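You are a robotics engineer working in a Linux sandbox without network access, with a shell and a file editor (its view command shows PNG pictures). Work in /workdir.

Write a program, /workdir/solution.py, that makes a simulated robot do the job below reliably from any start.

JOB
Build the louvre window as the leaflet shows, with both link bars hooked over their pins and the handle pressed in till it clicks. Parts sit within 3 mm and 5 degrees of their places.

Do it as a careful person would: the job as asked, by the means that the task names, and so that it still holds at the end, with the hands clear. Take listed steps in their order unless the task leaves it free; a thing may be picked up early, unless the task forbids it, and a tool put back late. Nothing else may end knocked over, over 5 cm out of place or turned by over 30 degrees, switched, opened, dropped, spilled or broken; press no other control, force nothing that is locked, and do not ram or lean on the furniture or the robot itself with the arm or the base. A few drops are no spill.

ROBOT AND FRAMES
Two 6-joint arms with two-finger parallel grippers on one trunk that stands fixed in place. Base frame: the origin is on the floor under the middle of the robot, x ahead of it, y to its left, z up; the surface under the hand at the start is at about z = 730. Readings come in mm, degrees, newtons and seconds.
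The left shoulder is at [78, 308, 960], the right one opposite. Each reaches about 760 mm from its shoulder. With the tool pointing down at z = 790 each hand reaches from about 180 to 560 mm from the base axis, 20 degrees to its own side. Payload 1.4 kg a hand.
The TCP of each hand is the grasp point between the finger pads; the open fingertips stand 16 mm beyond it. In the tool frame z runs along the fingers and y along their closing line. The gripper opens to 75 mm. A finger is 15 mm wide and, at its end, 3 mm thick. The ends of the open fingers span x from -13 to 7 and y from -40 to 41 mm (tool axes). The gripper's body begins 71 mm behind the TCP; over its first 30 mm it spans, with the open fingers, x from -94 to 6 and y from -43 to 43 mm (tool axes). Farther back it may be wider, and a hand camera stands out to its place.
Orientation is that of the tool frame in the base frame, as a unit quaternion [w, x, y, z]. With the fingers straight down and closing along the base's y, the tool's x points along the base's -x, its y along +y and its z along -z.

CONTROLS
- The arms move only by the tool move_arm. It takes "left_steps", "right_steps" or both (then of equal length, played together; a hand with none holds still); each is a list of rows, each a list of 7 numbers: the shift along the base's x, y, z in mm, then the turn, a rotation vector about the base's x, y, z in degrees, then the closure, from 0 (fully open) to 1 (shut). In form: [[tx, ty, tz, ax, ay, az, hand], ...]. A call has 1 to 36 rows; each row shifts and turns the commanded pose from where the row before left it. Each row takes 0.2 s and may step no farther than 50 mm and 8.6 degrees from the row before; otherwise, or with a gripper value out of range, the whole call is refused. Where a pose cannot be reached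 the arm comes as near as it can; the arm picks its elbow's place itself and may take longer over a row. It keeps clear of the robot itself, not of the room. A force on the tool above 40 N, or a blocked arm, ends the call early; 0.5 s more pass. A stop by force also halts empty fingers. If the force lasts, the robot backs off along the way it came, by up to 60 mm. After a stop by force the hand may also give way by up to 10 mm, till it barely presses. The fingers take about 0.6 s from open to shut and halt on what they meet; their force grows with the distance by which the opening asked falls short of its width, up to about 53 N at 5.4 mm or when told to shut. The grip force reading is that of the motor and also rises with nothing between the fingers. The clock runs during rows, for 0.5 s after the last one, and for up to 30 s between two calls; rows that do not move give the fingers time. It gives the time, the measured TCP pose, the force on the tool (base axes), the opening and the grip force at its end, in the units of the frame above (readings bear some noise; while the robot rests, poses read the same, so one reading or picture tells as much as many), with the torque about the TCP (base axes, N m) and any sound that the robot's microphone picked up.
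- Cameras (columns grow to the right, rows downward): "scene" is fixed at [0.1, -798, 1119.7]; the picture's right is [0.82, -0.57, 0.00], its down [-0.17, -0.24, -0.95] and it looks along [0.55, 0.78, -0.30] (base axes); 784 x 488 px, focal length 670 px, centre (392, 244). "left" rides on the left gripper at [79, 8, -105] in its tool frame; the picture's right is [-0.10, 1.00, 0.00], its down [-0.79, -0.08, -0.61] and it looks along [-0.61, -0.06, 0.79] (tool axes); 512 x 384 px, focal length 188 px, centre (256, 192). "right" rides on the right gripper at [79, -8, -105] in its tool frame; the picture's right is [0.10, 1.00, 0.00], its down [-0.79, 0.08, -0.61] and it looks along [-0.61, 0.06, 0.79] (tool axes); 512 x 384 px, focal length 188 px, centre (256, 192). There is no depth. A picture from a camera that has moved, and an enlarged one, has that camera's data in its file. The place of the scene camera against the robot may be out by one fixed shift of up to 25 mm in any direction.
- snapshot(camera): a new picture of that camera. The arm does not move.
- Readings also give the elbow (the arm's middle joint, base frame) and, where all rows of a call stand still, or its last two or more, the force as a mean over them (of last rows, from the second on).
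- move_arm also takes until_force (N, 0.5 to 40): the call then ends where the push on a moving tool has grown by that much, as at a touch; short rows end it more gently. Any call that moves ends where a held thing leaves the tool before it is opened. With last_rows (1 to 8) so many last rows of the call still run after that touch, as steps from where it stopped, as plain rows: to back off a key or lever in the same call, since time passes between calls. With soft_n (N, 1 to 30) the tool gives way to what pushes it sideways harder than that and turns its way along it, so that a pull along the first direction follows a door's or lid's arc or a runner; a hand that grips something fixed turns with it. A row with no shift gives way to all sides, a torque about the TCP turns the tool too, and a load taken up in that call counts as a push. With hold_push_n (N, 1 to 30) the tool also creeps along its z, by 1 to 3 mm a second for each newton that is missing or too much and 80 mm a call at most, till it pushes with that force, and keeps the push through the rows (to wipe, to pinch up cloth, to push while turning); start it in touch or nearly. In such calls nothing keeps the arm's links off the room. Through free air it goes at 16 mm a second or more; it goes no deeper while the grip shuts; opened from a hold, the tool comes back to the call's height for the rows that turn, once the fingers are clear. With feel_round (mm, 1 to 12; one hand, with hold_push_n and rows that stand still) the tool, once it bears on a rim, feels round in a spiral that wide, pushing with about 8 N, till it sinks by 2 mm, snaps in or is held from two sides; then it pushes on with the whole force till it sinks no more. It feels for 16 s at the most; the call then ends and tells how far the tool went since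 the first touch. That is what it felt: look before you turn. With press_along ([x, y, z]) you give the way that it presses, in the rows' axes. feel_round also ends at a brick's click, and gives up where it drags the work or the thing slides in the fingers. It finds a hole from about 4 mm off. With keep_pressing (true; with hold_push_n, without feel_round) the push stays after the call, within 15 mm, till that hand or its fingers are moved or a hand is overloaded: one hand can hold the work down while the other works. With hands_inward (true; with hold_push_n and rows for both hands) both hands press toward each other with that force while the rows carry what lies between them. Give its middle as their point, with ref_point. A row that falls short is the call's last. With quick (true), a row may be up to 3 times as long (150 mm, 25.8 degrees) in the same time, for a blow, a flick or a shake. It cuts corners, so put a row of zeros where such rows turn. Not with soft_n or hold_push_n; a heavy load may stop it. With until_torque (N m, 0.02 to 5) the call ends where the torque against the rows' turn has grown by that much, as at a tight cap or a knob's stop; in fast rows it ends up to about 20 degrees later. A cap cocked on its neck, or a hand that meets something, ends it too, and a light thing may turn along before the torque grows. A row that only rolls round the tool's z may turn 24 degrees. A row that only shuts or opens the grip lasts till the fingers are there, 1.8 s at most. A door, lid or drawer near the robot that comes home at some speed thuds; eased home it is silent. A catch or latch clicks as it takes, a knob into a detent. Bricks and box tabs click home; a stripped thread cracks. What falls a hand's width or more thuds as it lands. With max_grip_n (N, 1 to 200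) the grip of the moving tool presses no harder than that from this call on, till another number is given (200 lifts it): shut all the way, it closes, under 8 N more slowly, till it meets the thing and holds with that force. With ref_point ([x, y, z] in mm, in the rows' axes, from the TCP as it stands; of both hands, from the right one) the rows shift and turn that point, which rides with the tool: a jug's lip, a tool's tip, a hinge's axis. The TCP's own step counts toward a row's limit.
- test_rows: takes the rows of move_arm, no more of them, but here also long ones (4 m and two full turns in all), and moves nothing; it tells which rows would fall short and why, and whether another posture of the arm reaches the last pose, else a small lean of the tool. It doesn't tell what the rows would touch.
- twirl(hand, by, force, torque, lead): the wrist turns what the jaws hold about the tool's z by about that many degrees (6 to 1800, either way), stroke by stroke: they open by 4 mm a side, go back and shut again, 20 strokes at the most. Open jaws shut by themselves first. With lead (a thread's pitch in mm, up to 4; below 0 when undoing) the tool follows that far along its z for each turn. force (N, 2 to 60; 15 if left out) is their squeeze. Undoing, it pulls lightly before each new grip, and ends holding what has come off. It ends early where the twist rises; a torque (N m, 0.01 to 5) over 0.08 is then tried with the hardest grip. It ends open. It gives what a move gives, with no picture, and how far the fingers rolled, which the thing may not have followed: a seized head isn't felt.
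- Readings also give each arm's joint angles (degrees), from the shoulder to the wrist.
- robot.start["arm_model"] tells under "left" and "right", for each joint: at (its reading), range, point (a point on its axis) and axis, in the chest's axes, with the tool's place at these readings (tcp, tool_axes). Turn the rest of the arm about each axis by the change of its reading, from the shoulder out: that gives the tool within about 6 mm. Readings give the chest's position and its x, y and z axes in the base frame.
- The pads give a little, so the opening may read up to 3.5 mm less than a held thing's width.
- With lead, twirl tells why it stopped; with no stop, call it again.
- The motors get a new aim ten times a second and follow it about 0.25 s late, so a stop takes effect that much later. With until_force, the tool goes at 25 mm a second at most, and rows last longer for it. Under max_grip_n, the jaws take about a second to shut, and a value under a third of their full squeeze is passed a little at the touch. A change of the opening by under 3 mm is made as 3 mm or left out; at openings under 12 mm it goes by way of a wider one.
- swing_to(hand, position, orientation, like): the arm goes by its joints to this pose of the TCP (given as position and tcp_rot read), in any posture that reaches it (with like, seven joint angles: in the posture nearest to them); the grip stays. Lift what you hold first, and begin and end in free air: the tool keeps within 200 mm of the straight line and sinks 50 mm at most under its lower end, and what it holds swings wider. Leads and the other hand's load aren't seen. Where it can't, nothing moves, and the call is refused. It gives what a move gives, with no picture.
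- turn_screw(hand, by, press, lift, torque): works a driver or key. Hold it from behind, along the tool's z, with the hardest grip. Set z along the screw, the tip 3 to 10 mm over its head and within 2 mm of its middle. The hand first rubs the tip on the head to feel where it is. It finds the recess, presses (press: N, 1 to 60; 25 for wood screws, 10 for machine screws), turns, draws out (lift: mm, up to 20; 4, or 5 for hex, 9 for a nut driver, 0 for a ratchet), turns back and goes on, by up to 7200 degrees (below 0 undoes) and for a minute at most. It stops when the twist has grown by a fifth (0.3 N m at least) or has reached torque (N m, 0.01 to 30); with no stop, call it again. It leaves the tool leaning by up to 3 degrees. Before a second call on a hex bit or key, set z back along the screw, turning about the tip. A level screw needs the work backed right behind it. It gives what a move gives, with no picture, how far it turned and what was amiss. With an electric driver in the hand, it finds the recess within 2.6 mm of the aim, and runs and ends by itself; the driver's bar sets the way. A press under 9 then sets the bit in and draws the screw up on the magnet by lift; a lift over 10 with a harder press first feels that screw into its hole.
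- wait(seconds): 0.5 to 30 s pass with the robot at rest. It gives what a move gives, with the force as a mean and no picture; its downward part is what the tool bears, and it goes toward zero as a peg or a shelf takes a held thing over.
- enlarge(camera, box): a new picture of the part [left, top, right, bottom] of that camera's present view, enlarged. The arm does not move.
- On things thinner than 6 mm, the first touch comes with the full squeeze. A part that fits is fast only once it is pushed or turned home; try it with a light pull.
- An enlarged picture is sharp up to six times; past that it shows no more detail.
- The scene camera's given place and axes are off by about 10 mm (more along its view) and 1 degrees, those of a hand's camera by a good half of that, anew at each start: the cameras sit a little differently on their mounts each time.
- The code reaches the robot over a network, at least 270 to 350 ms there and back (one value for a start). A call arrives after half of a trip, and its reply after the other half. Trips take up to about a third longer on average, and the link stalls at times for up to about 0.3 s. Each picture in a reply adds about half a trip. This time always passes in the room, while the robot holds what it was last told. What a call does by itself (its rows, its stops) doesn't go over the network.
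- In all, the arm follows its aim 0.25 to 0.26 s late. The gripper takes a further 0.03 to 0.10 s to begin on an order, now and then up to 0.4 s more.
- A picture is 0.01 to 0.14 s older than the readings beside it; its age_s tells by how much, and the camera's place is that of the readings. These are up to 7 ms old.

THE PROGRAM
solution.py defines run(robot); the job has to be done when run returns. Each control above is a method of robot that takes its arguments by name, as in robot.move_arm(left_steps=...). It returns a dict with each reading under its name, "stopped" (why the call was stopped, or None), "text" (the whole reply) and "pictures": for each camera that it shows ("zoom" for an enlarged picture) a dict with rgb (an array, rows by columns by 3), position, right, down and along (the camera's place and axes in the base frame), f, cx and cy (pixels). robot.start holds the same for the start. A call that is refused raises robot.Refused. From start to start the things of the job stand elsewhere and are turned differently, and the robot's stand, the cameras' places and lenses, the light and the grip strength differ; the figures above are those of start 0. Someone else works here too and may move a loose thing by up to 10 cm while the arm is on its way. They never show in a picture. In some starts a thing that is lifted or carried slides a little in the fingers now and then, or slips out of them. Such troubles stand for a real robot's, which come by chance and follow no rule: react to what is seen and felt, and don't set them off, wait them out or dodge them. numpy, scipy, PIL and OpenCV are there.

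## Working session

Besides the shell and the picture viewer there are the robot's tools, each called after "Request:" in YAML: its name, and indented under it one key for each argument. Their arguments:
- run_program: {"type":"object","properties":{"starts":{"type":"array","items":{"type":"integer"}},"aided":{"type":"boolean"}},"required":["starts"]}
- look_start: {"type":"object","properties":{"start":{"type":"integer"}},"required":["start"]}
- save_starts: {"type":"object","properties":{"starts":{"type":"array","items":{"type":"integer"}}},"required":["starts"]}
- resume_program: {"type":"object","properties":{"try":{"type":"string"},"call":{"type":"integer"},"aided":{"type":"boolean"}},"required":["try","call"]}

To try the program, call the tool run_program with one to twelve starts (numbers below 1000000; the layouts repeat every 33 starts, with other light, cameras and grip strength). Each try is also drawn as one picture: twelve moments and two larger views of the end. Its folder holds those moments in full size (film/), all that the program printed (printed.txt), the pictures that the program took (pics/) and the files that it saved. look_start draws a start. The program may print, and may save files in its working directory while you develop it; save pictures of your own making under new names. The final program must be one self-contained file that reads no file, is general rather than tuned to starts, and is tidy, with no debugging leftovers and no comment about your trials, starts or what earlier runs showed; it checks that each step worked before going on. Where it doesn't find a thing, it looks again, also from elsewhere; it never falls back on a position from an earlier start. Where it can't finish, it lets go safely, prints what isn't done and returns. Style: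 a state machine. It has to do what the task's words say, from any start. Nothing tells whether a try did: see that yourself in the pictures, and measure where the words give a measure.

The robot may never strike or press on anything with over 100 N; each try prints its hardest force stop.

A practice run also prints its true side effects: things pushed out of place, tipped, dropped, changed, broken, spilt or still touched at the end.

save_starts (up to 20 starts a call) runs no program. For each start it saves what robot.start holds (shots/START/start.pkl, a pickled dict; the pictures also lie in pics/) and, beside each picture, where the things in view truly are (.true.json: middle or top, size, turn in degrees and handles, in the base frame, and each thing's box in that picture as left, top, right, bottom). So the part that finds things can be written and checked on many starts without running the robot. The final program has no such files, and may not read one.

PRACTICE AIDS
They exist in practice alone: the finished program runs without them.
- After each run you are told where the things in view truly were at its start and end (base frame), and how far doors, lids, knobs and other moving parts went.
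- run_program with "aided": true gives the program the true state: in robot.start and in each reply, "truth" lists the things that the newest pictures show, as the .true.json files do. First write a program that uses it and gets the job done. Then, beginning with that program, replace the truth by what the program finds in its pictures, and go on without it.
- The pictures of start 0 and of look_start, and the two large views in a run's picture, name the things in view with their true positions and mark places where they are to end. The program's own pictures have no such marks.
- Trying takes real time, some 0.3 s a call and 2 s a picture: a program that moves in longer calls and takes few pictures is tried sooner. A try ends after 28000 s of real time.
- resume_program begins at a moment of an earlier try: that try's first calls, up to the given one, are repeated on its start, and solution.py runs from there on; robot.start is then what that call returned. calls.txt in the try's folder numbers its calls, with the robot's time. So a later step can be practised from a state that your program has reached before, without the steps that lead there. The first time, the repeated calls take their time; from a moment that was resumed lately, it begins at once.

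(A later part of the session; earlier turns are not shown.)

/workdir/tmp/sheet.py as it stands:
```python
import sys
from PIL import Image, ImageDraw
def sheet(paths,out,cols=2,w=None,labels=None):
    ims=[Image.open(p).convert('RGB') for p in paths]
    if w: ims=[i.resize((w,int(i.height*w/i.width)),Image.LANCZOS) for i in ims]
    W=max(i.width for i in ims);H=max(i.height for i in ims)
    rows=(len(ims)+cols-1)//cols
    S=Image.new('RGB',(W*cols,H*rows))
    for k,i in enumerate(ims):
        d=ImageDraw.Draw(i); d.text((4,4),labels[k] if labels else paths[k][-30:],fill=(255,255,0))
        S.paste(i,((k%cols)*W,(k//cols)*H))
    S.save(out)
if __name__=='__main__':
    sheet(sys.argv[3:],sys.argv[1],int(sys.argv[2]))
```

```bash
cd /workdir; for s in 1032; do awk '/DROP at/{p=1} p' runs/035_start$s/out.txt | grep -v " move " | cut -c1-200 | head -90; done
```

```text
[ 535] DROP at [ 503.6 -258.8  866.7]
While lining up: the part has slipped out
[ 539] SETBACK the part has slipped out
[ 539] STATE recovering call 44 step 11
[ 539] STATE choosing call 44 step 11
[ 545] picks [('right', array([ 504., -259.,  768.]), 17, 280)]
[ 545] STATE searching call 44 step 11
[ 578] standing gleaming [(array([ 414.1, -336.5,  736.6,    0. ,    0. ,    0. ]), 0.91)]
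[ 581] stray [ 413.7 -337.3  749.3] 0.91 0.72 1006 [ 0. -0.  1.]
[ 581] FIT 3 strays
[ 604] stray [ 511.  -269.   733.9] 0.81 0.74 1043 [0. 1. 0.]
[ 604] FIT 4 strays
[ 604] STATE choosing call 50 step 11
[ 606] picks []
[ 628] drags [('right', array([ 511., -269.,  734.]), 661, array([ 71.1, -59.8, -75. ]))]
[ 628] STATE dragging call 50 step 11
[ 686] STATE choosing call 57 step 11
[ 686] picks [('right', array([ 586., -344.,  734.]), 207, 340)]
[ 686] STATE searching call 57 step 11
[ 717] standing gleaming [(array([ 412. , -340.5,  737. ,   -0. ,   -0. ,   -0.3]), 0.76)]
[ 718] stray [ 412.9 -340.2  748.7] 0.76 0.59 1076 [ 0. -0.  1.]
[ 718] FIT 5 strays
[ 730] stray [ 521.5 -275.7  734.7] 0.90 0.74 1271 [0. 1. 0.]
[ 730] FIT 6 strays
[ 730] STATE choosing call 63 step 11
[ 732] picks []
[ 748] drags [('right', array([ 521., -276.,  735.]), 613, array([ 41.1, -64.9, -75. ]))]
[ 748] STATE dragging call 63 step 11
[ 788] STATE choosing call 69 step 11
[ 789] picks [('right', array([ 571., -351.,  735.]), 192, 340)]
[ 789] STATE searching call 69 step 11
[ 817] standing gleaming [(array([ 414.2, -341. ,  736.8,    0. ,   -0. ,   -0.4]), 0.85)]
[ 819] stray [ 414.  -341.8  748.6] 0.85 0.59 848 [-0.  0.  1.]
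[ 819] FIT 7 strays
[ 828] stray [ 522.6 -278.1  734.7] 0.78 0.69 1071 [ 0.  1. -0.]
[ 829] FIT 8 strays
[ 829] STATE choosing call 75 step 11
[ 829] picks [('right', array([ 523., -278.,  735.]), 313, 4)]
[ 842] drags [('right', array([ 523., -278.,  735.]), 611, array([ 49. , -48.5, -75. ]))]
[ 842] STATE picking call 75 step 11
[ 872] FIT 9 part [83.] 0.83 522 [ 0.2  3.4  0.8  0.2 -0.2  0.1] | err [2.8 1.3 3.5]
[ 880] closed right short 2.1 width 0.0 24 [ 1.3 -4.6  3.5 -0.6 -0.3 -0.1]
While picking: the fingers did not close on the part as they should
[ 885] SETBACK the fingers did not close on the part as they should
[ 885] STATE recovering call 82 step 11
[ 888] STATE choosing call 83 step 11
[ 888] picks []
[ 899] drags [('right', array([ 523., -275.,  736.]), 599, array([ 47.5, -47.8, -75. ]))]
[ 899] STATE searching call 83 step 11
[ 934] standing gleaming [(array([ 413.1, -340. ,  736.8,   -0. ,   -0. ,   -0.3]), 0.75)]
[ 935] stray [ 413.  -339.5  749.2] 0.75 0.60 1039 [-0.  0.  1.]
[ 935] FIT 10 strays
[ 942] stray [ 521.2 -272.4  734.7] 0.89 0.83 1291 [ 0.  1. -0.]
[ 942] FIT 11 strays
[ 942] STATE choosing call 89 step 11
[ 943] picks []
[ 951] drags [('right', array([ 521., -272.,  735.]), 606, array([ 47.7, -56.4, -75. ]))]
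[ 951] STATE dragging call 89 step 11
[ 986]    HEARD 93 stopped in row 14 (right hand): the force on the tool passed its limit at 40 N (the readings are from after the stop); the commanded pose is now the measured one
[ 986] CUT stopped in row 14 (right hand): the force on the tool passed its limit at 40 N (the readings are from after the stop); the commanded pose is now the measured one []
[ 991] STATE choosing call 95 step 11
[ 991] picks [('right', array([ 571., -347.,  735.]), 214, 400)]
[ 991] STATE searching call 95 step 11
[1018] standing gleaming [(array([ 412.7, -339.8,  737.1,   -0. ,    0. ,   -0. ]), 0.66)]
[1019] stray [ 413.9 -340.1  749.3] 0.66 0.52 877 [-0.  0.  1.]
[1020] FIT 12 strays
[1028] stray [ 529.  -276.8  734.8] 0.76 0.64 1056 [-0.  1.  0.]
[1028] FIT 13 strays
[1028] STATE choosing call 101 step 11
[1029] picks []
[1038] drags [('right', array([ 529., -277.,  735.]), 609, array([ 48.4, -71.1, -75. ]))]
[1038] STATE dragging call 101 step 11
[1095] STATE choosing call 109 step 11
[1096] picks [('right', array([ 579., -352.,  735.]), 193, 340)]
[1096] STATE searching call 109 step 11
[1120] standing gleaming [(array([ 412.2, -340.2,  738.4,    0. ,   -0. ,    0. ]), 0.66)]
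[1121] stray [ 412.3 -340.3  750.4] 0.66 0.57 1083 [ 0. -0.  1.]
[1121] FIT 14 strays
[1128] stray [ 528.6 -278.3  735.5] 0.78 0.70 1206 [ 0.  1. -0.]
[1129] FIT 15 strays
[1129] STATE choosing call 115 step 11
[1129] picks [('right', array([ 529., -278.,  736.]), 316, 0)]
[1137] drags [('right', array([ 529., -278.,  736.]), 618, array([ 49.8, -20. , -75. ]))]
[1137] STATE picking call 115 step 11
[1165] FIT 16 part [86.] 0.86 550 [ 1.   0.9 -0.5  0.1 -0.1 -0.1] | err [ 1.6 -0.4  3. ]
[1178] closed right short 2.7 width 0.0 24 [ 1.3 -3.2  4.3 -0.5 -0.2 -0.4]
While picking: the fingers did not close on the part as they should
[1182] SETBACK the fingers did not close on the part as they should
[1182] STATE recovering call 124 step 11
[1182] STATE choosing call 124 step 11
```

```bash
cd /workdir; for s in 1041 1045; do echo == $s; awk '/DROP at/{p=1} p' runs/035_start$s/out.txt | grep -v " move " | cut -c1-180 | head -75; done; cat tmp/droptest.py
```

```text
== 1041
[ 583] DROP at [ 313.2 -200.9  817.8]
[ 588]    HEARD 45 heard: thud
While passing: the part has slipped out
[ 588] SETBACK the part has slipped out
[ 588] STATE recovering call 45 step 11
[ 588] STATE choosing call 45 step 11
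[ 591] picks [('left', array([ 313., -200.,  749.]), 239, 280), ('right', array([ 313., -200.,  749.]), 260, 280)]
[ 591] STATE searching call 45 step 11
[ 628] stray [ 403.1 -253.7  741.7] 1.04 0.69 670 [ 0.1  1.  -0. ]
[ 628] stray [ 437.5 -326.9  749.3] 0.82 0.53 551 [-1.  -0.1  0.1]
[ 628] stray [ 332.7 -227.9  736. ] 0.95 0.76 1112 [ 0.1 -1.  -0. ]
[ 628] stray [ 197.7 -135.   745.8] 0.51 0.25 352 [ 1.   0.1 -0. ]
[ 628] FIT 3 strays
[ 628] STATE choosing call 51 step 11
[ 634] picks [('left', array([ 333., -228.,  736.]), 606, 0), ('right', array([ 333., -228.,  736.]), 426, 0)]
[ 642] drags [('left', array([ 333., -228.,  736.]), 384, array([-54.8, -24. ,  25. ])), ('right', array([ 333., -228.,  736.]), 349, array([-25., -25.,   0.]))]
[ 642] STATE dragging call 51 step 11
[ 677] STATE choosing call 57 step 11
[ 681] picks [('left', array([ 308., -253.,  736.]), 203, 340), ('right', array([ 308., -253.,  736.]), 268, 340)]
[ 681] STATE searching call 57 step 11
[ 714] stray [ 403.5 -253.7  743.1] 1.09 0.75 947 [ 0.1  1.  -0. ]
[ 714] stray [ 322.2 -245.6  737.2] 0.94 0.72 1102 [ 0. -1. -0.]
[ 714] stray [ 438.7 -327.7  749.8] 0.84 0.42 593 [-1.  -0.2  0. ]
[ 714] stray [ 283.7 -359.4  735.8] 0.67 0.71 1051 [0.1 1.  0. ]
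[ 714] stray [ 210.3 -134.1  769.6] 0.58 0.22 149 [-0.2 -0.4  0.9]
[ 714] stray [ 197.4 -177.8  761.6] 0.51 0.27 472 [ 0.4 -0.7 -0.7]
[ 714] FIT 4 strays
[ 715] STATE choosing call 63 step 11
[ 719] picks [('left', array([ 322., -246.,  737.]), 193, 60), ('right', array([ 322., -246.,  737.]), 283, 60)]
[ 719] STATE picking call 63 step 11
[ 747] FIT 5 part [10. -4. -4. -4.] 0.50 19 [-0.2 -1.8  5.7 -4.3 -0.3 -0.2] | err [0.  0.7 4.8]
While picking: the clip is not where it was
[ 747] SETBACK the clip is not where it was
[ 747] STATE recovering call 65 step 11
[ 752] STATE choosing call 66 step 11
[ 756] picks [('left', array([ 322., -246.,  737.]), 195, 400), ('right', array([ 322., -246.,  737.]), 288, 400)]
[ 756] STATE searching call 66 step 11
[ 790] stray [ 404.3 -254.3  742.7] 1.09 0.73 892 [0.1 1.  0. ]
[ 790] stray [ 285.2 -359.8  735.9] 0.96 0.75 1104 [0.1 1.  0. ]
[ 790] stray [ 437.4 -328.2  749.2] 0.79 0.37 463 [-0.9 -0.4 -0.2]
[ 790] stray [ 322.6 -246.   736.2] 0.95 0.77 1032 [ 0.1 -1.   0. ]
[ 790] FIT 6 strays
[ 790] STATE choosing call 72 step 11
[ 793] picks [('left', array([ 323., -246.,  736.]), 211, 120), ('right', array([ 323., -246.,  736.]), 316, 120)]
[ 793] STATE picking call 72 step 11
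[ 817] FIT 7 part [ 0. -4. -4. -4.] 0.00 0 [ 0.  0.  0.  0.  0. -0.] 
While picking: the clip is not where it was
[ 817] SETBACK the clip is not where it was
[ 817] STATE recovering call 74 step 11
[ 822] STATE choosing call 75 step 11
[ 825] picks [('left', array([ 323., -246.,  736.]), 225, 460), ('right', array([ 323., -246.,  736.]), 318, 460)]
[ 825] STATE searching call 75 step 11
[ 859] stray [ 404.  -253.7  743.2] 1.02 0.71 874 [0.1 1.  0. ]
[ 859] stray [ 440.8 -323.2  746.3] 0.89 0.71 701 [-1.  0.  0.]
[ 859] stray [ 322.8 -245.1  735.4] 1.03 0.77 1159 [ 0.1 -1.  -0. ]
[ 859] stray [ 285.  -359.2  736.4] 1.03 0.70 1163 [0.1 1.  0. ]
[ 859] stray [ 195.8 -164.   743.8] 0.48 0.26 333 [1.  0.1 0. ]
[ 859] FIT 8 strays
[ 859] STATE choosing call 81 step 11
[ 863] picks [('left', array([ 323., -245.,  735.]), 261, 180), ('right', array([ 323., -245.,  735.]), 324, 180)]
[ 863] STATE searching call 81 step 11
[ 896] stray [ 470.1 -472.2  736.5] 0.95 0.75 955 [0.1 1.  0. ]
[ 896] stray [ 440.  -330.1  749.5] 0.84 0.39 409 [-0.9 -0.3 -0.1]
[ 896] stray [ 285.2 -360.1  737. ] 0.80 0.59 944 [ 0.1 -1.  -0. ]
[ 896] stray [ 457.8 -320.3  743.6] 0.56 0.34 248 [ 0.9  0.4 -0. ]
[ 896] stray [ 431.1 -340.2  762.3] 0.59 0.33 357 [-0.7  0.5  0.6]
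[ 896] FIT 9 strays
[ 896] STATE choosing call 87 step 11
[ 899] picks [('left', array([ 323., -245.,  735.]), 260, 240), ('right', array([ 323., -245.,  735.]), 315, 240)]
[ 899] STATE picking call 87 step 11
[ 918] FIT 10 part [ 0. -4. -4. -4.] 0.00 0 [0. 0. 0. 0. 0. 0.] 
While picking: the clip is not where it was
[ 918] SETBACK the clip is not where it was
[ 918] STATE recovering call 89 step 11
[ 923] STATE choosing call 90 step 11
== 1045
[ 560] DROP at [522.3 -77.  877.8]
While passing: the part has slipped out
[ 565] SETBACK the part has slipped out
[ 565] STATE recovering call 44 step 11
[ 565] STATE choosing call 44 step 11
[ 566] picks [('left', array([523., -76., 769.]), 286, 280), ('right', array([523., -76., 769.]), 302, 280)]
[ 566] STATE searching call 44 step 11
[ 596] stray [512.4  -7.6 769.2] 0.75 0.34 500 [-0.7  0.7 -0.1]
[ 596] stray [ 578.4 -218.6  738.9] 0.72 0.58 794 [ 0.2  1.  -0. ]
[ 596] FIT 3 strays
[ 596] STATE choosing call 50 step 11
[ 596] picks []
[ 596] drags []
[ 596] STATE searching call 50 step 11
[ 629] stray [ 202.6 -368.8  736. ] 1.00 0.74 995 [0.1 1.  0. ]
[ 629] FIT 4 strays
[ 629] STATE choosing call 56 step 11
[ 629] picks []
[ 629] drags []
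[ 629] STATE searching call 56 step 11
[ 669] stray [ 431.  -239.5  744.9] 0.92 0.61 975 [0.1 1.  0.1]
[ 669] stray [ 248.9 -237.7  752.6] 0.83 0.64 1006 [-0.  -1.  -0.1]
[ 669] stray [ 222.6 -220.2  737.5] 0.79 0.65 675 [ 0.1  1.  -0. ]
[ 669] stray [187.9 -98.1 800.5] 0.64 0.18 223 [ 0.4 -0.5 -0.7]
[ 669] stray [214.9  -4.1 751.2] 0.55 0.38 275 [ 0.9  0.3 -0. ]
[ 669] FIT 5 strays
[ 669] STATE choosing call 62 step 11
[ 670] picks []
[ 670] drags []
[ 670] STATE searching call 62 step 11
[ 702] stray [ 740.5 -523.3  749.3] 0.45 0.38 316 [-0.7 -0.7  0.2]
[ 702] FIT 6 strays
[ 702] STATE choosing call 68 step 11
[ 702] picks []
[ 702] drags []
[ 702] STATE searching call 68 step 11
[ 730] stray [ 577.8 -217.2  738.4] 0.92 0.65 968 [ 0.1  1.  -0. ]
[ 730] stray [507.7 -82.2 788.3] 0.81 0.33 350 [ 1.  0. -0.]
[ 730] FIT 7 strays
[ 730] STATE choosing call 74 step 11
[ 730] picks []
[ 730] drags []
[ 730] STATE searching call 74 step 11
[ 766] stray [498.1  18.  780. ] 0.68 0.30 308 [0.8 0.6 0.3]
[ 766] FIT 8 strays
[ 766] STATE choosing call 80 step 11
[ 766] picks []
[ 766] drags []
[ 766] STATE searching call 80 step 11
While searching: the left hand finds no place to look from
[ 776] SETBACK the left hand finds no place to look from
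[ 776] STATE recovering call 80 step 11
[ 776] STATE choosing call 80 step 11
[ 776] picks []
[ 776] drags []
[ 776] STATE searching call 80 step 11
[ 812] FIT 9 strays
[ 812] STATE giving_up call 86 step 11
[ 812] STATE parking call 86 step 11
Not done: a clip in the jamb without the bush
import os
_TESTS = eval(open('/workdir/tmp/droptests.txt').read())
_index, _when, _share = _TESTS[int(os.getcwd().split('start')[-1].split('_')[0])]
PATIENCE = 10
_Job = Job


class Job(_Job):
    dropped, target, now, spares = False, None, '', ()

    def surveying(self):
        state = super().surveying()
        self.steps = [STEPS[_index]]
        return state

    def missing(self, shape):
        return {BAR: 2, SLAT: 3, HANDLE: 1, CLIP: 6}[shape]

    def choose(self, step, parts):
        parts = [p for p in parts if all(norm((p.centre - c) * [0.15 if p.shape is not CLIP else 1, 1, 1]) > 10 for c in self.spares)]
        return super().choose(step, parts)

    def routing(self):
        if not self.dropped:
            self.spares = [part.centre for part in self.loose(self.step.kind.shape)]
        return super().routing()

    def passing(self):
        self.now = 'passing'
        return super().passing()

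    def lining_up(self):
        self.now = 'lining'
        return super().lining_up()

    def inserting(self):
        if self.step.kind in (SLATS, BARS):
            dbg.log('TEST DONE')
            return None
        return super().inserting()

    def send(self, aims, rest=0):
        arm = self.holder
        if not self.dropped and arm in aims and len(aims[arm]) > 4 and self.now and _when in ('any', self.now):
            self.dropped = True
            n = max(1, int(len(aims[arm]) * _share))
            _Job.send(self, {arm: aims[arm][:n]})
            dbg.log('DROP at', arm.held.centre)
            rows = [[0.0] * 6 + [max(0, 1 - (arm.opening + 24) / 75)]] * 5 + [[0.0] * 6 + [1.0]] * 4
            self.call('move_arm', **{arm.side + '_steps': rows})
            return False
        return _Job.send(self, aims, rest)
```

```bash
cd /workdir; cat src/i_machine.py
```

```text
# ---------------------------------------------------------------- the state machine

PATIENCE = 30
PATIENCE = 15  #DEV
TILES = np.array([(x, y) for x in (330, 620) for y in (-430, -150, 130, 410)], float)


class Job(Fitter):
    """Each state is a method that does one stage of the work and returns the next state."""

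    def __init__(self, robot):
        super().__init__(robot)
        self.steps, self.detours = list(STEPS), 0
        self.surveyed, self.plan, self.spots = False, None, []

    @property
    def step(self):
        return self.steps[0]

    @property
    def holder(self):
        return next((arm for arm in self.arms if arm.held), None)

    def missing(self, shape):
        """How many parts of a shape are still to be seated."""
        return sum(step.kind.shape is shape for step in self.steps)

    def calibrating(self):
        self.locate_frame()
        for arm in self.arms:
            self.sight_fingers(arm)
        return self.surveying

    def surveying(self):
        """Looks over the table; where slats, bars or the handle are missing, it begins anew, twice at the most."""
        self.survey()
        if self.detours < 2 and sum(len(self.loose(shape)) for shape in (SLAT, BAR, HANDLE)) < 6:
            raise Setback("not all parts were found")
        self.surveyed = True
        return self.choosing

    def relocating(self):
        self.relocate_frame()
        return self.routing if self.holder else self.choosing

    def choosing(self):
        """Decides how to get hold of a part; one that is in the seat's way goes first, unless it sits in it."""
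        kind = self.step.kind
        seat = Thing(kind.shape, self.frame.T @ self.step.seat)
        parts = [part for part in self.loose(kind.shape) if seat.clearance(part.balls) < 10] or self.loose(kind.shape)
        for part in parts:
            if part.merit and part.failures < 2 and self.is_near(part, self.step, 7):
                self.plan = self.right, part
                return self.reviewing
        self.plan = self.choose(self.step, parts)
        if self.plan and self.plan.part.merit < kind.sure:
            self.spots.insert(0, (self.plan.part.centre, kind.shape.radius + (40 if self.plan.part.merit else 100)))
        elif self.plan and self.plan.part.failures % 4 < 3:
            return self.picking if isinstance(self.plan, Pick) else self.dragging
        elif self.plan:
            self.plan.part.failures += 1
        return self.searching

    def searching(self):
        """Looks at the next spot; with none left, at the whole table, tile by tile."""
        shape = self.step.kind.shape
        self.detours += 1
        if not self.spots:
            usual = (400, 300 if shape is SLAT else -300)
            self.spots = [(tile, 170) for tile in TILES[np.argsort(norm(TILES - usual))]]
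        self.inspect(shape, *self.spots.pop(0), self.missing(shape))
        return self.choosing

    def dragging(self):
        self.drag(self.plan)
        return self.choosing

    def picking(self):
        return self.routing if self.pick(self.step.kind, self.plan) else self.choosing

    def routing(self):
        """Decides whether this hand seats the part, passes it on, or lays it down to take it anew."""
        arm, kind = self.holder, self.step.kind
        if arm.held.failures >= 5 and kind in (CLIPS, HANDLES):
            return self.laying_down
        costs = self.placings(arm, self.step, inv(arm.grip)[None], np.array([arm.width]))[0]
        dbg.log("routing", arm.side, costs.min())  #DEV
        if costs.min() > 200 + 100 * arm.held.failures:
            return self.passing
        arm.grip = arm.grip @ inv(kind.symmetries[costs.argmin()])
        return self.lining_up

    def examining(self):
        self.examine(self.holder)
        return self.routing

    def passing(self):
        self.detours += 1
        self.hand_over(self.holder, self.step)
        return self.routing

    def laying_down(self):
        self.holder.held.failures = 0
        self.lay_down(self.holder)
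        return self.relocating

    def lining_up(self):
        if self.line_up(self.holder, self.step):
            return self.inserting
        self.detours += 1
        return self.routing

    def inserting(self):
        arm = self.holder
        self.enter(arm, self.step)
        self.press_home(arm, self.step)
        self.plan = arm, arm.held
        self.let_go(arm, 5, 35)
        return self.checking

    def checking(self):
        arm, part = self.plan
        sits = self.check(arm, self.step, part)
        self.lift_clear(arm)
        return self.noting if sits else self.reviewing

    def reviewing(self):
        """Looks at the seat from other sides."""
        arm, part = self.plan
        part.failures += 1
        for _ in self.tour({each: part.corners for each in self.arms}, (260, 380), 2):
            if self.check(arm, self.step, part):
                return self.noting
        part.merit = 0.0
        raise Setback(f"the {self.step.kind.name} does not sit in its place")

    def noting(self):
        """Takes the step as done; once all parts of a kind are seated, no loose ones are left."""
        _, part = self.plan
        part.seat = self.steps.pop(0).seat
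        if not self.missing(part.shape):
            self.things = [thing for thing in self.things if thing not in self.loose(part.shape)]
        self.move_frame(levelled(self.frame.T))
        self.detours, self.spots = 0, []
        return self.choosing if self.steps else self.parking

    def recovering(self):
        """Notes a part that has slipped out, gets the hands clear, and goes on from what is then known."""
        self.detours += 1
        for arm in self.arms:
            if arm.held and arm.opening < SHUT:
                part, arm.held = arm.held, None
                part.T, part.merit = shift(0, 0, TABLE - part.corners[:, 2].min()) @ part.T, 0.0
                self.things.append(part)
            elif arm.held:
                arm.held.failures += 1
            self.lift_clear(arm)
        if not self.surveyed:
            return self.restarting
        if not self.frame.merit:
            return self.relocating
        if self.holder:
            return self.examining if self.holder.held.failures % 2 else self.routing
        return self.choosing

    def restarting(self):
        self.forget()
        return self.calibrating

    def giving_up(self):
        self.detours = 0
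        for _ in range(5):
            with contextlib.suppress(Setback):
                if self.holder:
                    self.lay_down(self.holder)
        return self.parking

    def parking(self):
        self.travel({arm: REST for arm in self.arms})
        return None


def run(robot):
    job = Job(robot)
    state = job.calibrating
    job, state = dbg.start(robot, globals())  #DEV
    while state:
        dbg.state(job, state)  #DEV
        try:
            state = state()
        except (Setback, robot.Refused, ValueError, IndexError, cv2.error) as trouble:
            print(f"While {state.__name__.replace('_', ' ')}: {trouble}")
            dbg.setback()  #DEV
            state = None if state in (job.giving_up, job.parking) else job.recovering
        if job.detours > PATIENCE:
            state = job.giving_up
    for step in job.steps:
        print("Not done:", step.name)
```

```bash
cd /workdir; ls runs/035_start1041/fit | head -40; cat src/h_skills.py
```

```text
001_0.jpg
001_1.jpg
001_2.jpg
001_3.jpg
001_4.jpg
001_5.jpg
001_6.jpg
001_7.jpg
002.pkl
002_0.jpg
003_0.jpg
003_1.jpg
003_2.jpg
004_0.jpg
004_1.jpg
004_2.jpg
005.pkl
005_0.jpg
006_0.jpg
006_1.jpg
006_2.jpg
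007.pkl
008_0.jpg
008_1.jpg
008_2.jpg
009_0.jpg
009_1.jpg
009_2.jpg
010.pkl
011_0.jpg
011_1.jpg
011_2.jpg


# ---------------------------------------------------------------- handling parts

ON_TABLE = np.array([3, 3, 2.5, 2.5, 2.5, 3])
IN_HAND = np.array([4, 0.7, 4, 0.8, 5, 0.8])
IN_AIR = np.array([3, 3, 3, 2.5, 2.5, 2.5])
IN_SEAT = np.array([1.5, 1.5, 3, 2, 2, 2])
SIGHT_DOUBT = np.array([1.0, 1.0, 1.0, 0.3, 0.3, 0.3])
HOVER = 5.0
PECKS = ((0, 0), (0, 1.5), (0, -1.5), (1.3, 0), (-1.3, 0))


def squared(grip, grasp):
    """A part's pose in the hand once the pads have turned it flat and brought it to the middle."""
    axis = grip[:3, np.abs(grip[1, :3]).argmax()]
    spin = Rotation.align_vectors([[0, np.sign(axis[1]), 0]], [axis])[0].as_rotvec(degrees=True)
    grip = nudge(grip, [0, 0, 0, *spin], PAD)
    return shift(0, -put(grip @ grasp, PAD)[1], 0) @ grip


class Fitter(Planner):
    """Picks parts up, passes them from hand to hand, and seats them."""

    def reach(self, arm, tool):
        """Takes the hand to a pose in free air; the other arm steps aside if it is in the way."""
        other, q = self.other(arm), self.line(arm, tool, tool)[0]
        if between(self.balls(arm, fill([arm.q, q], 12)), self.balls(other)).min() < 60:
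            self.travel({other: REST, arm: q})
        else:
            self.travel({arm: q})

    def back_off(self, arm, distance=BACK_OFF):
        """Draws the hand back along its fingers, as far as the arm can."""
        tools = arm.tool @ shift(0, 0, -np.linspace(0, distance, 9))
        self.glide(arm, tools[np.isfinite(arm.ik(tools, margin=-1.5)[:, 0]).cumprod().sum() - 1], speed=20)

    def lift_clear(self, arm, least=0.0):
        """Lifts the hand straight up till it and its load are clear of all things, or as far as the arm can.

        A load that is caught is put back and let go.
        """
        start, heights = arm.tool, np.arange(least, 130, 10)
        q = arm.ik(shift(0, 0, heights) @ start, margin=-1)
        q = q[:np.isfinite(q[:, 0]).cumprod().sum()]
        height = heights[np.minimum(self.clearance(self.balls(arm, q)), 12).argmax()] if len(q) else 0
        if height:
            self.glide(arm, shift(0, 0, height) @ start, speed=12)
        if arm.held and arm.tool[2, 3] - start[2, 3] < min(height - 12, height / 2):
            self.glide(arm, start, speed=8, trust=0)
            self.let_go(arm, 8)
            self.frame.merit = 0.0
            raise Setback("the part is caught")

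    def release(self, arm, spare=12.0):
        """Opens the hand by so much on each side."""
        arm.held = None
        self.set_fingers(arm, arm.opening + 2 * spare)

    def let_go(self, arm, spare, distance=BACK_OFF):
        """Leaves the held part where it is, and draws the hand back."""
        arm.held.merit = 0.0
        self.things.append(arm.held)
        self.release(arm, spare)
        self.back_off(arm, distance)

    def make_out(self, views, part, twins, doubt, axes=np.eye(3)):
        """Sets a part's pose by the views, if need be turned to a twin's; returns how well they bear it out."""
        start, trials = part.T, []
        for k, twin in enumerate([np.eye(4), *twins]):
            part.T = start @ twin
            outlines = refit(views, part, doubt, self.random, axes, self.solids())
            share, length = support(outlines)
            trials.append((share * min(length / 100, 1) - 0.04 * bool(k), part.T, outlines))
            if trials[0][0] > 0.8:
                break
        share, part.T, outlines = max(trials, key=lambda trial: trial[0])
        dbg.fit("part %s" % np.round([100 * t[0] for t in trials]), outlines, part, start, self.frame if len(views) > 1 else None)  #DEV
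        return share

    def close_in(self, arm, part, grasp, width):
        """Takes the open hand in to the grasp and shuts it."""
        goal, opening = part.T @ grasp, FULL_OPENING * (1 - arm.closure)
        self.settle(arm, goal @ shift(0, 0, -20), goal[:3, 2], within=1.8)
        self.glide(arm, goal, speed=8, trust=0)
        short = -put(inv(goal), arm.tool[:3, 3])[2]
        if short < 6:
            self.set_fingers(arm, 0)
        dbg.log("closed", arm.side, "short %.1f" % short, "width", arm.opening, width, gap(arm.tool, goal))  #DEV
        if short >= 6 or not max(width - 4.5, SHUT) < arm.opening < width + 3:
            self.set_fingers(arm, opening)
            self.back_off(arm)
            raise Setback("the fingers did not close on the part as they should")
        arm.held, arm.width, arm.grip = part, width, squared(inv(arm.tool) @ part.T, grasp)

    def pick(self, kind, pick):
        """Picks a loose part up, after a last look from just in front of it; tells whether it lay as planned."""
        arm, part, planned = pick.arm, pick.part, pick.part.T
        part.failures += 1
        arm.closure = 1 - pick.opening / FULL_OPENING
        self.reach(arm, part.T @ pick.grasp @ shift(0, 0, -BACK_OFF))
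        part.merit = self.make_out([self.look(arm, part.corners)], part, kind.twins,
                                   IN_RACK if kind.shape in RACKS else ON_TABLE)
        if part.merit < max(kind.sure - 0.06 * (part.failures - 1), GLIMPSED):
            part.T, part.merit = planned, 0.0
            raise Setback(f"the {kind.name} is not where it was")
        if norm(gap(part.T @ pick.grasp, planned @ pick.grasp)) > 14:
            return False
        part.merit = 0.0
        self.close_in(arm, part, pick.grasp, pick.width)
        self.things.remove(part)
        part.failures = 0
        self.lift_clear(arm, kind.lift)
        return True

    def drag(self, drag):
        """Drags a part over the table under the shut fingertips."""
        arm, part = drag.arm, drag.part
        part.failures += 1
        arm.closure = 1.0
        self.reach(arm, shift(0, 0, 35) @ drag.tool)
        self.settle(arm, shift(0, 0, 6) @ drag.tool, -UP, within=2.0)
        self.glide(arm, drag.tool, speed=4, trust=0)
        part.T, part.merit = drag.motion @ part.T, 0.0
        self.bear_down(arm, drag.motion @ drag.tool, 4.0, put(arm.tool, FINGERTIP * UP))
        self.lift_clear(arm, 30)

    def lay_down(self, arm):
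        """Lays the held part on a free part of the table."""
        tool = self.plan_lay_down(arm)
        self.reach(arm, shift(0, 0, 45) @ tool)
        self.glide(arm, tool, speed=8, trust=0)
        self.let_go(arm, 8)

    def hand_over(self, giver, step):
        """Passes the held part to the other hand."""
        taker, part = self.other(giver), giver.held
        grasp, width, giving, taking = self.plan_handover(giver, step)
        taker.closure = 1 - (width + 28) / FULL_OPENING
        self.travel({giver: giving, taker: taking})
        view, felt = self.look(taker, part.corners), part.T
        share = self.make_out([view], part, (), IN_AIR * (1 + part.failures / 2))
        if share < GLIMPSED and not part.failures:
            raise Setback(f"the {step.kind.name} can't be made out in the hand")
        self.close_in(taker, Thing(part.shape, part.T if share > SURE else felt), grasp, width)
        taker.held = part
        self.release(giver)
        self.back_off(giver)

    def side_view(self, arm, postures, points):
        """Joint angles from which the other hand sees points from this hand's side, and is clear of its postures."""
        side, whim = arm.fk(postures[0])[:3, 1], self.random.normal(0, 80 * bool(arm.held.failures), 3)
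        q = self.vantage(self.other(arm), points, (220, 400),
                         lambda ways, _: 450 * (1 - np.abs(ways @ side)) + ways @ whim,
                         self.balls(arm, np.array(postures), load=False), skip=self.seated())
        return REST if q is None else q

    def examine(self, arm):
        """Has the other hand look at a held part that may have turned or slid far between the pads."""
        part, watcher, shape = arm.held, self.other(arm), arm.held.shape
        self.travel({watcher: self.side_view(arm, [arm.q], part.corners)})
        x, z, spin = grid(np.arange(-12, 13, 3), np.arange(-12, 13, 3), np.arange(-90, 91, 3))
        seeds, axes = arm.tool @ nudge(arm.grip, np.c_[x, 0 * x, z, 0 * x, spin, 0 * x], PAD), arm.tool[:3, :3]
        view = self.look(watcher, np.vstack(put(seeds[::20], shape.corners)), margin=0)
        to_tool, pad = inv(arm.tool), inv(arm.grip) @ shift(*PAD)

        def prior(poses):
            return -0.012 * norm(gap(to_tool @ poses @ pad, shift(*PAD)) / (IN_AIR * [2.5, 1, 2.5, 1, 15, 1])) ** 2

        doubt = np.diag(IN_AIR) @ np.kron(np.eye(2), axes.T)
        twins = [inv(part.T) @ found.T for by_colour in (False, True)
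                 for found in search([view], shape, seeds, doubt, (3, 1.5), 1, -9, self.random, prior, by_colour)]
        share = self.make_out([view], part, twins, IN_AIR, axes)
        slide = gap(to_tool @ part.T @ pad, shift(*PAD)) * [1, 0, 1, 0, 1, 0]
        dbg.log("slide", share, slide)  #DEV
        if share > 0.45 and norm(slide) > 7:
            arm.grip = nudge(arm.grip, slide, PAD)
        part.T = arm.tool @ arm.grip

    # -- seating

    def goal(self, arm, step, x=0.0, y=0.0, z=0.0):
        """The tool's pose that brings the held part to this offset from its seat."""
        return self.frame.T @ step.seat @ shift(x, y, z) @ inv(arm.grip)

    def offset(self, part, step, points):
        """Where these points of a part are, from their places when it is seated."""
        return put(inv(self.frame.T @ step.seat) @ part.T, points) - points

    def height(self, part, step):
        """How far the part's tips are above their places."""
        return self.offset(part, step, step.kind.tips)[:, 2].mean()

    def watch(self, arm, step, q):
        """Joint angles from which the other hand sees the seat from the side, while this arm comes down from q."""
        seats = self.frame.T @ step.seat @ shift(0, 0, [0, step.kind.entry])
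        down = self.line(arm, arm.fk(q), self.goal(arm, step))[-1]
        pressing = down + arm.yielding(down, -step.kind.forces[0] * UP, arm.fk(down)[:3, 3])
        return self.side_view(arm, [q, (q + down) / 2, down, pressing], np.vstack(put(seats, step.kind.shape.corners)))

    def frame_view(self, arm, landmarks):
        """A whole picture from a hand's camera with its pose set by the frame, or None if that is not seen."""
        view, trials = self.look(arm), []
        for rough in (False, True):
            outlines = self.orient(view, landmarks, rough)
            share, length = support(outlines)
            dbg.fit("frame " + arm.side, outlines, view, view.T_read)  #DEV
            trials.append((share * min(length / 400, 1), view.T))
            if trials[0][0] > 0.68:
                break
        share, view.T = max(trials, key=lambda trial: trial[0])
        return view if share > 0.52 else None

    def gauge(self, arm, step, part, doubt, twins=()):
        """Measures with both cameras where a part is against the frame, and where the frame is for this arm.

        Returns how well the pictures bear out the part's pose.
        """
        landmarks = [self.frame, *(each for each in self.seated() if each.shape is CLIP)]
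        points, guess = np.vstack([part.corners, put(self.frame.T @ step.seat, part.shape.corners)]), part.T
        wholes, closes, beliefs = [], [], []
        for each in (arm, self.other(arm)):
            whole = self.frame_view(each, landmarks)
            if whole:
                close = self.look(each, points, margin=20)
                close.T, wholes, closes = whole.T, wholes + [whole], closes + [close]
                beliefs += [Belief(whole, 4 * CAMERA_DOUBT), Belief(close, 0.15 * CAMERA_DOUBT, anchor=whole)]
            elif each is arm:
                self.frame.merit = 0.0
                raise Setback("the frame is not where it was")
        if arm.held:
            part.T = guess = closes[0].T @ inv(arm.mount()) @ arm.grip
        axes = (guess @ inv(arm.grip))[:3, :3]
        self.make_out(closes, part, twins, doubt + SIGHT_DOUBT, axes)
        beliefs.append(Belief(part, doubt, axes, anchor=closes[0]) if arm.held else Belief(part, doubt))
        outlines = adjust(wholes + closes, [*landmarks, part], beliefs, (2, 2, 1.5, 1.5, 1, 1), self.solids())
        share, length = support([outline for outline in outlines if outline.view in closes], part)
        dbg.fit("gauge", [outline for outline in outlines if outline.view in closes], part, guess, self.frame, wholes)  #DEV
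        world = arm.camera(arm.motors) @ inv(closes[0].T)
        self.move_frame(world @ self.frame.T)
        part.T = world @ part.T
        return share * min(length / 100, 1)

    def gauge_grip(self, arm, step, doubt):
        """Measures how the part sits in the hand."""
        part = arm.held
        share = self.gauge(arm, step, part, doubt)
        if share < SURE:
            share = self.gauge(arm, step, part, IN_HAND * [2.5, 1.5, 2.5, 1.5, 2.5, 1.5], step.kind.twins)
        if share < 0.5:
            raise Setback(f"the {step.kind.name} can't be made out in the hand")
        arm.grip = inv(arm.tool) @ part.T

    def hover(self, arm, step, x=0.0, y=0.0):
        """Brings the part's tips to just above the way in; a clip comes from inside the frame, along the jamb."""
        inward = float(step.kind is CLIPS)
        way = (self.frame.T @ step.seat)[:3, :3] @ unit([0.4 * inward, 0, -1])
        goal = self.goal(arm, step, x - inward, y, step.kind.entry + HOVER)
        self.settle(arm, goal, way, 0.9, put(arm.grip, step.kind.tips))

    def line_up(self, arm, step):
        """Brings the held part over its seat and measures it there; tells whether it sits in the hand as planned."""
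        kind, planned = step.kind, arm.grip
        above = self.goal(arm, step, -4.0 * (kind is CLIPS), 0, kind.rise)
        q = self.line(arm, above, above)[0]
        self.travel({self.other(arm): self.watch(arm, step, q), arm: q})
        self.gauge_grip(arm, step, IN_HAND)
        if norm(gap(arm.grip, planned)[3:]) > 12:
            return False
        for _ in range(3):
            self.hover(arm, step)
            before = self.offset(arm.held, step, kind.tips)
            self.gauge_grip(arm, step, IN_HAND / 2)
            change = self.offset(arm.held, step, kind.tips) - before
            dbg.log("change", change.ravel(), "now", self.offset(arm.held, step, kind.tips).ravel())  #DEV
            if np.abs(change).max() < 3:
                return True
        raise Setback(f"the {kind.name} does not keep still")

    def enter(self, arm, step):
        """Lowers the lined-up part into the way in; where it meets the rim, it tries a little to each side.

        A clip that stops at the end of its tongue's taper is turned to and fro.
        """
        kind, part = step.kind, arm.held
        depth = 17 if kind is BARS else 12
        for x, y in PECKS:
            miss = self.offset(part, step, kind.tips) - [x - (kind is CLIPS), y, kind.entry + HOVER]
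            if norm(miss * [1, 1, 0.35]).max() > 1:
                self.hover(arm, step, x, y)
            self.glide(arm, *(self.goal(arm, step, x, y, kind.entry + z) for z in (1, -depth)), speed=4, trust=0)
            dbg.log("peck", x, y, self.offset(part, step, kind.tips).ravel(), arm.force)  #DEV
            for twist in (3, -3) if kind is CLIPS else ():
                if kind.entry - depth + 6.5 < self.height(part, step) < kind.entry - 2:
                    self.glide(arm, nudge(self.goal(arm, step, x, y, kind.entry - depth - 4), [0, 0, 0, 0, 0, twist],
                                          put(part.T, kind.tips[0])), speed=3, trust=0)
                    dbg.log("twist", twist, self.offset(part, step, kind.tips).ravel(), arm.force)  #DEV
            if self.height(part, step) < kind.entry - depth + 6.5:
                return
            self.glide(arm, self.goal(arm, step, x, y, kind.entry + HOVER + 3), speed=8)
        raise Setback(f"the {kind.name} does not go in")

    def press_home(self, arm, step):
        """Lowers the part all the way and presses on it: the handle till it clicks, the others till they are down."""
        kind, part, clicks = step.kind, arm.held, self.clicks
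        self.glide(arm, self.goal(arm, step), speed=9, trust=0)
        for force in kind.forces:
            self.bear_down(arm, self.goal(arm, step), force, put(part.T, kind.tips.mean(0)))
            dbg.log("pressed", force, self.clicks - clicks, self.offset(part, step, kind.tips).ravel(), arm.force)  #DEV
            if self.clicks > clicks if kind is HANDLES else self.height(part, step) < 3:
                return
        if not (self.is_fast(arm) if kind is HANDLES else self.height(part, step) < 7):
            raise Setback(f"the {kind.name} does not go home")

    def is_fast(self, arm):
        """Tries the held part with a light pull."""
        start = arm.tool
        self.glide(arm, shift(0, 0, 16) @ start, speed=5, trust=0)
        if arm.tool[2, 3] > start[2, 3] + 6:
            return False
        self.ease_off(arm)
        return True

    def is_near(self, part, step, slack):
        """Whether a part's middle is near its place; a slat, whose ends the clips hide, gets more slack lengthwise."""
        miss = self.offset(part, step, part.shape.centre[None])[0]
        return norm(miss / [3 if step.kind is SLATS else 1, 1, 1]) < slack

    def check(self, arm, step, part):
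        """Looks at a part that was let go in its seat; tells whether it sits there."""
        part.T = self.frame.T @ step.seat
        part.merit = self.gauge(arm, step, part, IN_SEAT)
        dbg.log("seated", step.name, "%.2f" % part.merit, self.offset(part, step, part.shape.corners).mean(0))  #DEV
        return part.merit > 0.45 and self.is_near(part, step, 3.5)
```

```bash
cd /workdir; python tmp/sheet.py /tmp/s1.png 3 runs/035_start1041/fit/004_0.jpg runs/035_start1041/fit/004_1.jpg runs/035_start1041/fit/004_2.jpg runs/035_start1041/fit/005_0.jpg; ls runs/035_start1041/pics | tail -30 | tr '\n' ' '; grep -n " move \|STATE\|FIT" runs/035_start1041/out.txt | sed -n '/STATE picking call 63/,+8p' | cut -c1-200
```

```text
082_zoom.json 082_zoom.png 086_zoom.json 086_zoom.png 088_zoom.json 088_zoom.png 090_zoom.json 090_zoom.png 093_zoom.json 093_zoom.png 097_zoom.json 097_zoom.png 099_zoom.json 099_zoom.png 101_zoom.json 101_zoom.png 104_zoom.json 104_zoom.png 106_zoom.json 106_zoom.png 108_zoom.json 108_zoom.png 111_zoom.json 111_zoom.png 114_zoom.json 114_zoom.png 117_zoom.json 117_zoom.png 119_zoom.json 119_zoom.png 131:[ 719] STATE picking call 63 step 11
132:[ 740]    move left 22 to [ 328.9 -197.9  780.9] err [-0.7  2.1 -1.3] dq [-0.1 -0.2  0.8 -0.4 -0.3 -0.1] F [-1.6  1.8  1.2] w 46.8 
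133:[ 747] FIT 5 part [10. -4. -4. -4.] 0.50 19 [-0.2 -1.8  5.7 -4.3 -0.3 -0.2] | err [0.  0.7 4.8]
136:[ 747] STATE recovering call 65 step 11
137:[ 752]    move left 3 to [ 328.2 -195.8  799.5] err [ 0.2 -1.   0.5] dq [ 0.1  0.1 -0.4  0.2  0.  -0.1] F [-0.6  0.1 -1.5] w 46.8 
138:[ 752] STATE choosing call 66 step 11
140:[ 756] STATE searching call 66 step 11
141:[ 765]    move left 21 to [297.6 387.6 943. ] err [-0.6 -0.6  0.5] dq [ 0.2 -0.3  0.2 -0.   0.2 -0. ] F [2.9 1.1 0.6] w 46.8 
142:[ 765]    move right 5 to [ 318.6 -411.5  920.7] err [ 0.6  0.8 -0.7] dq [ 0.2  0.3 -0.1  0.1  0.   0.2] F [ 0.3 -1.1  0.3] w 0.0 
```

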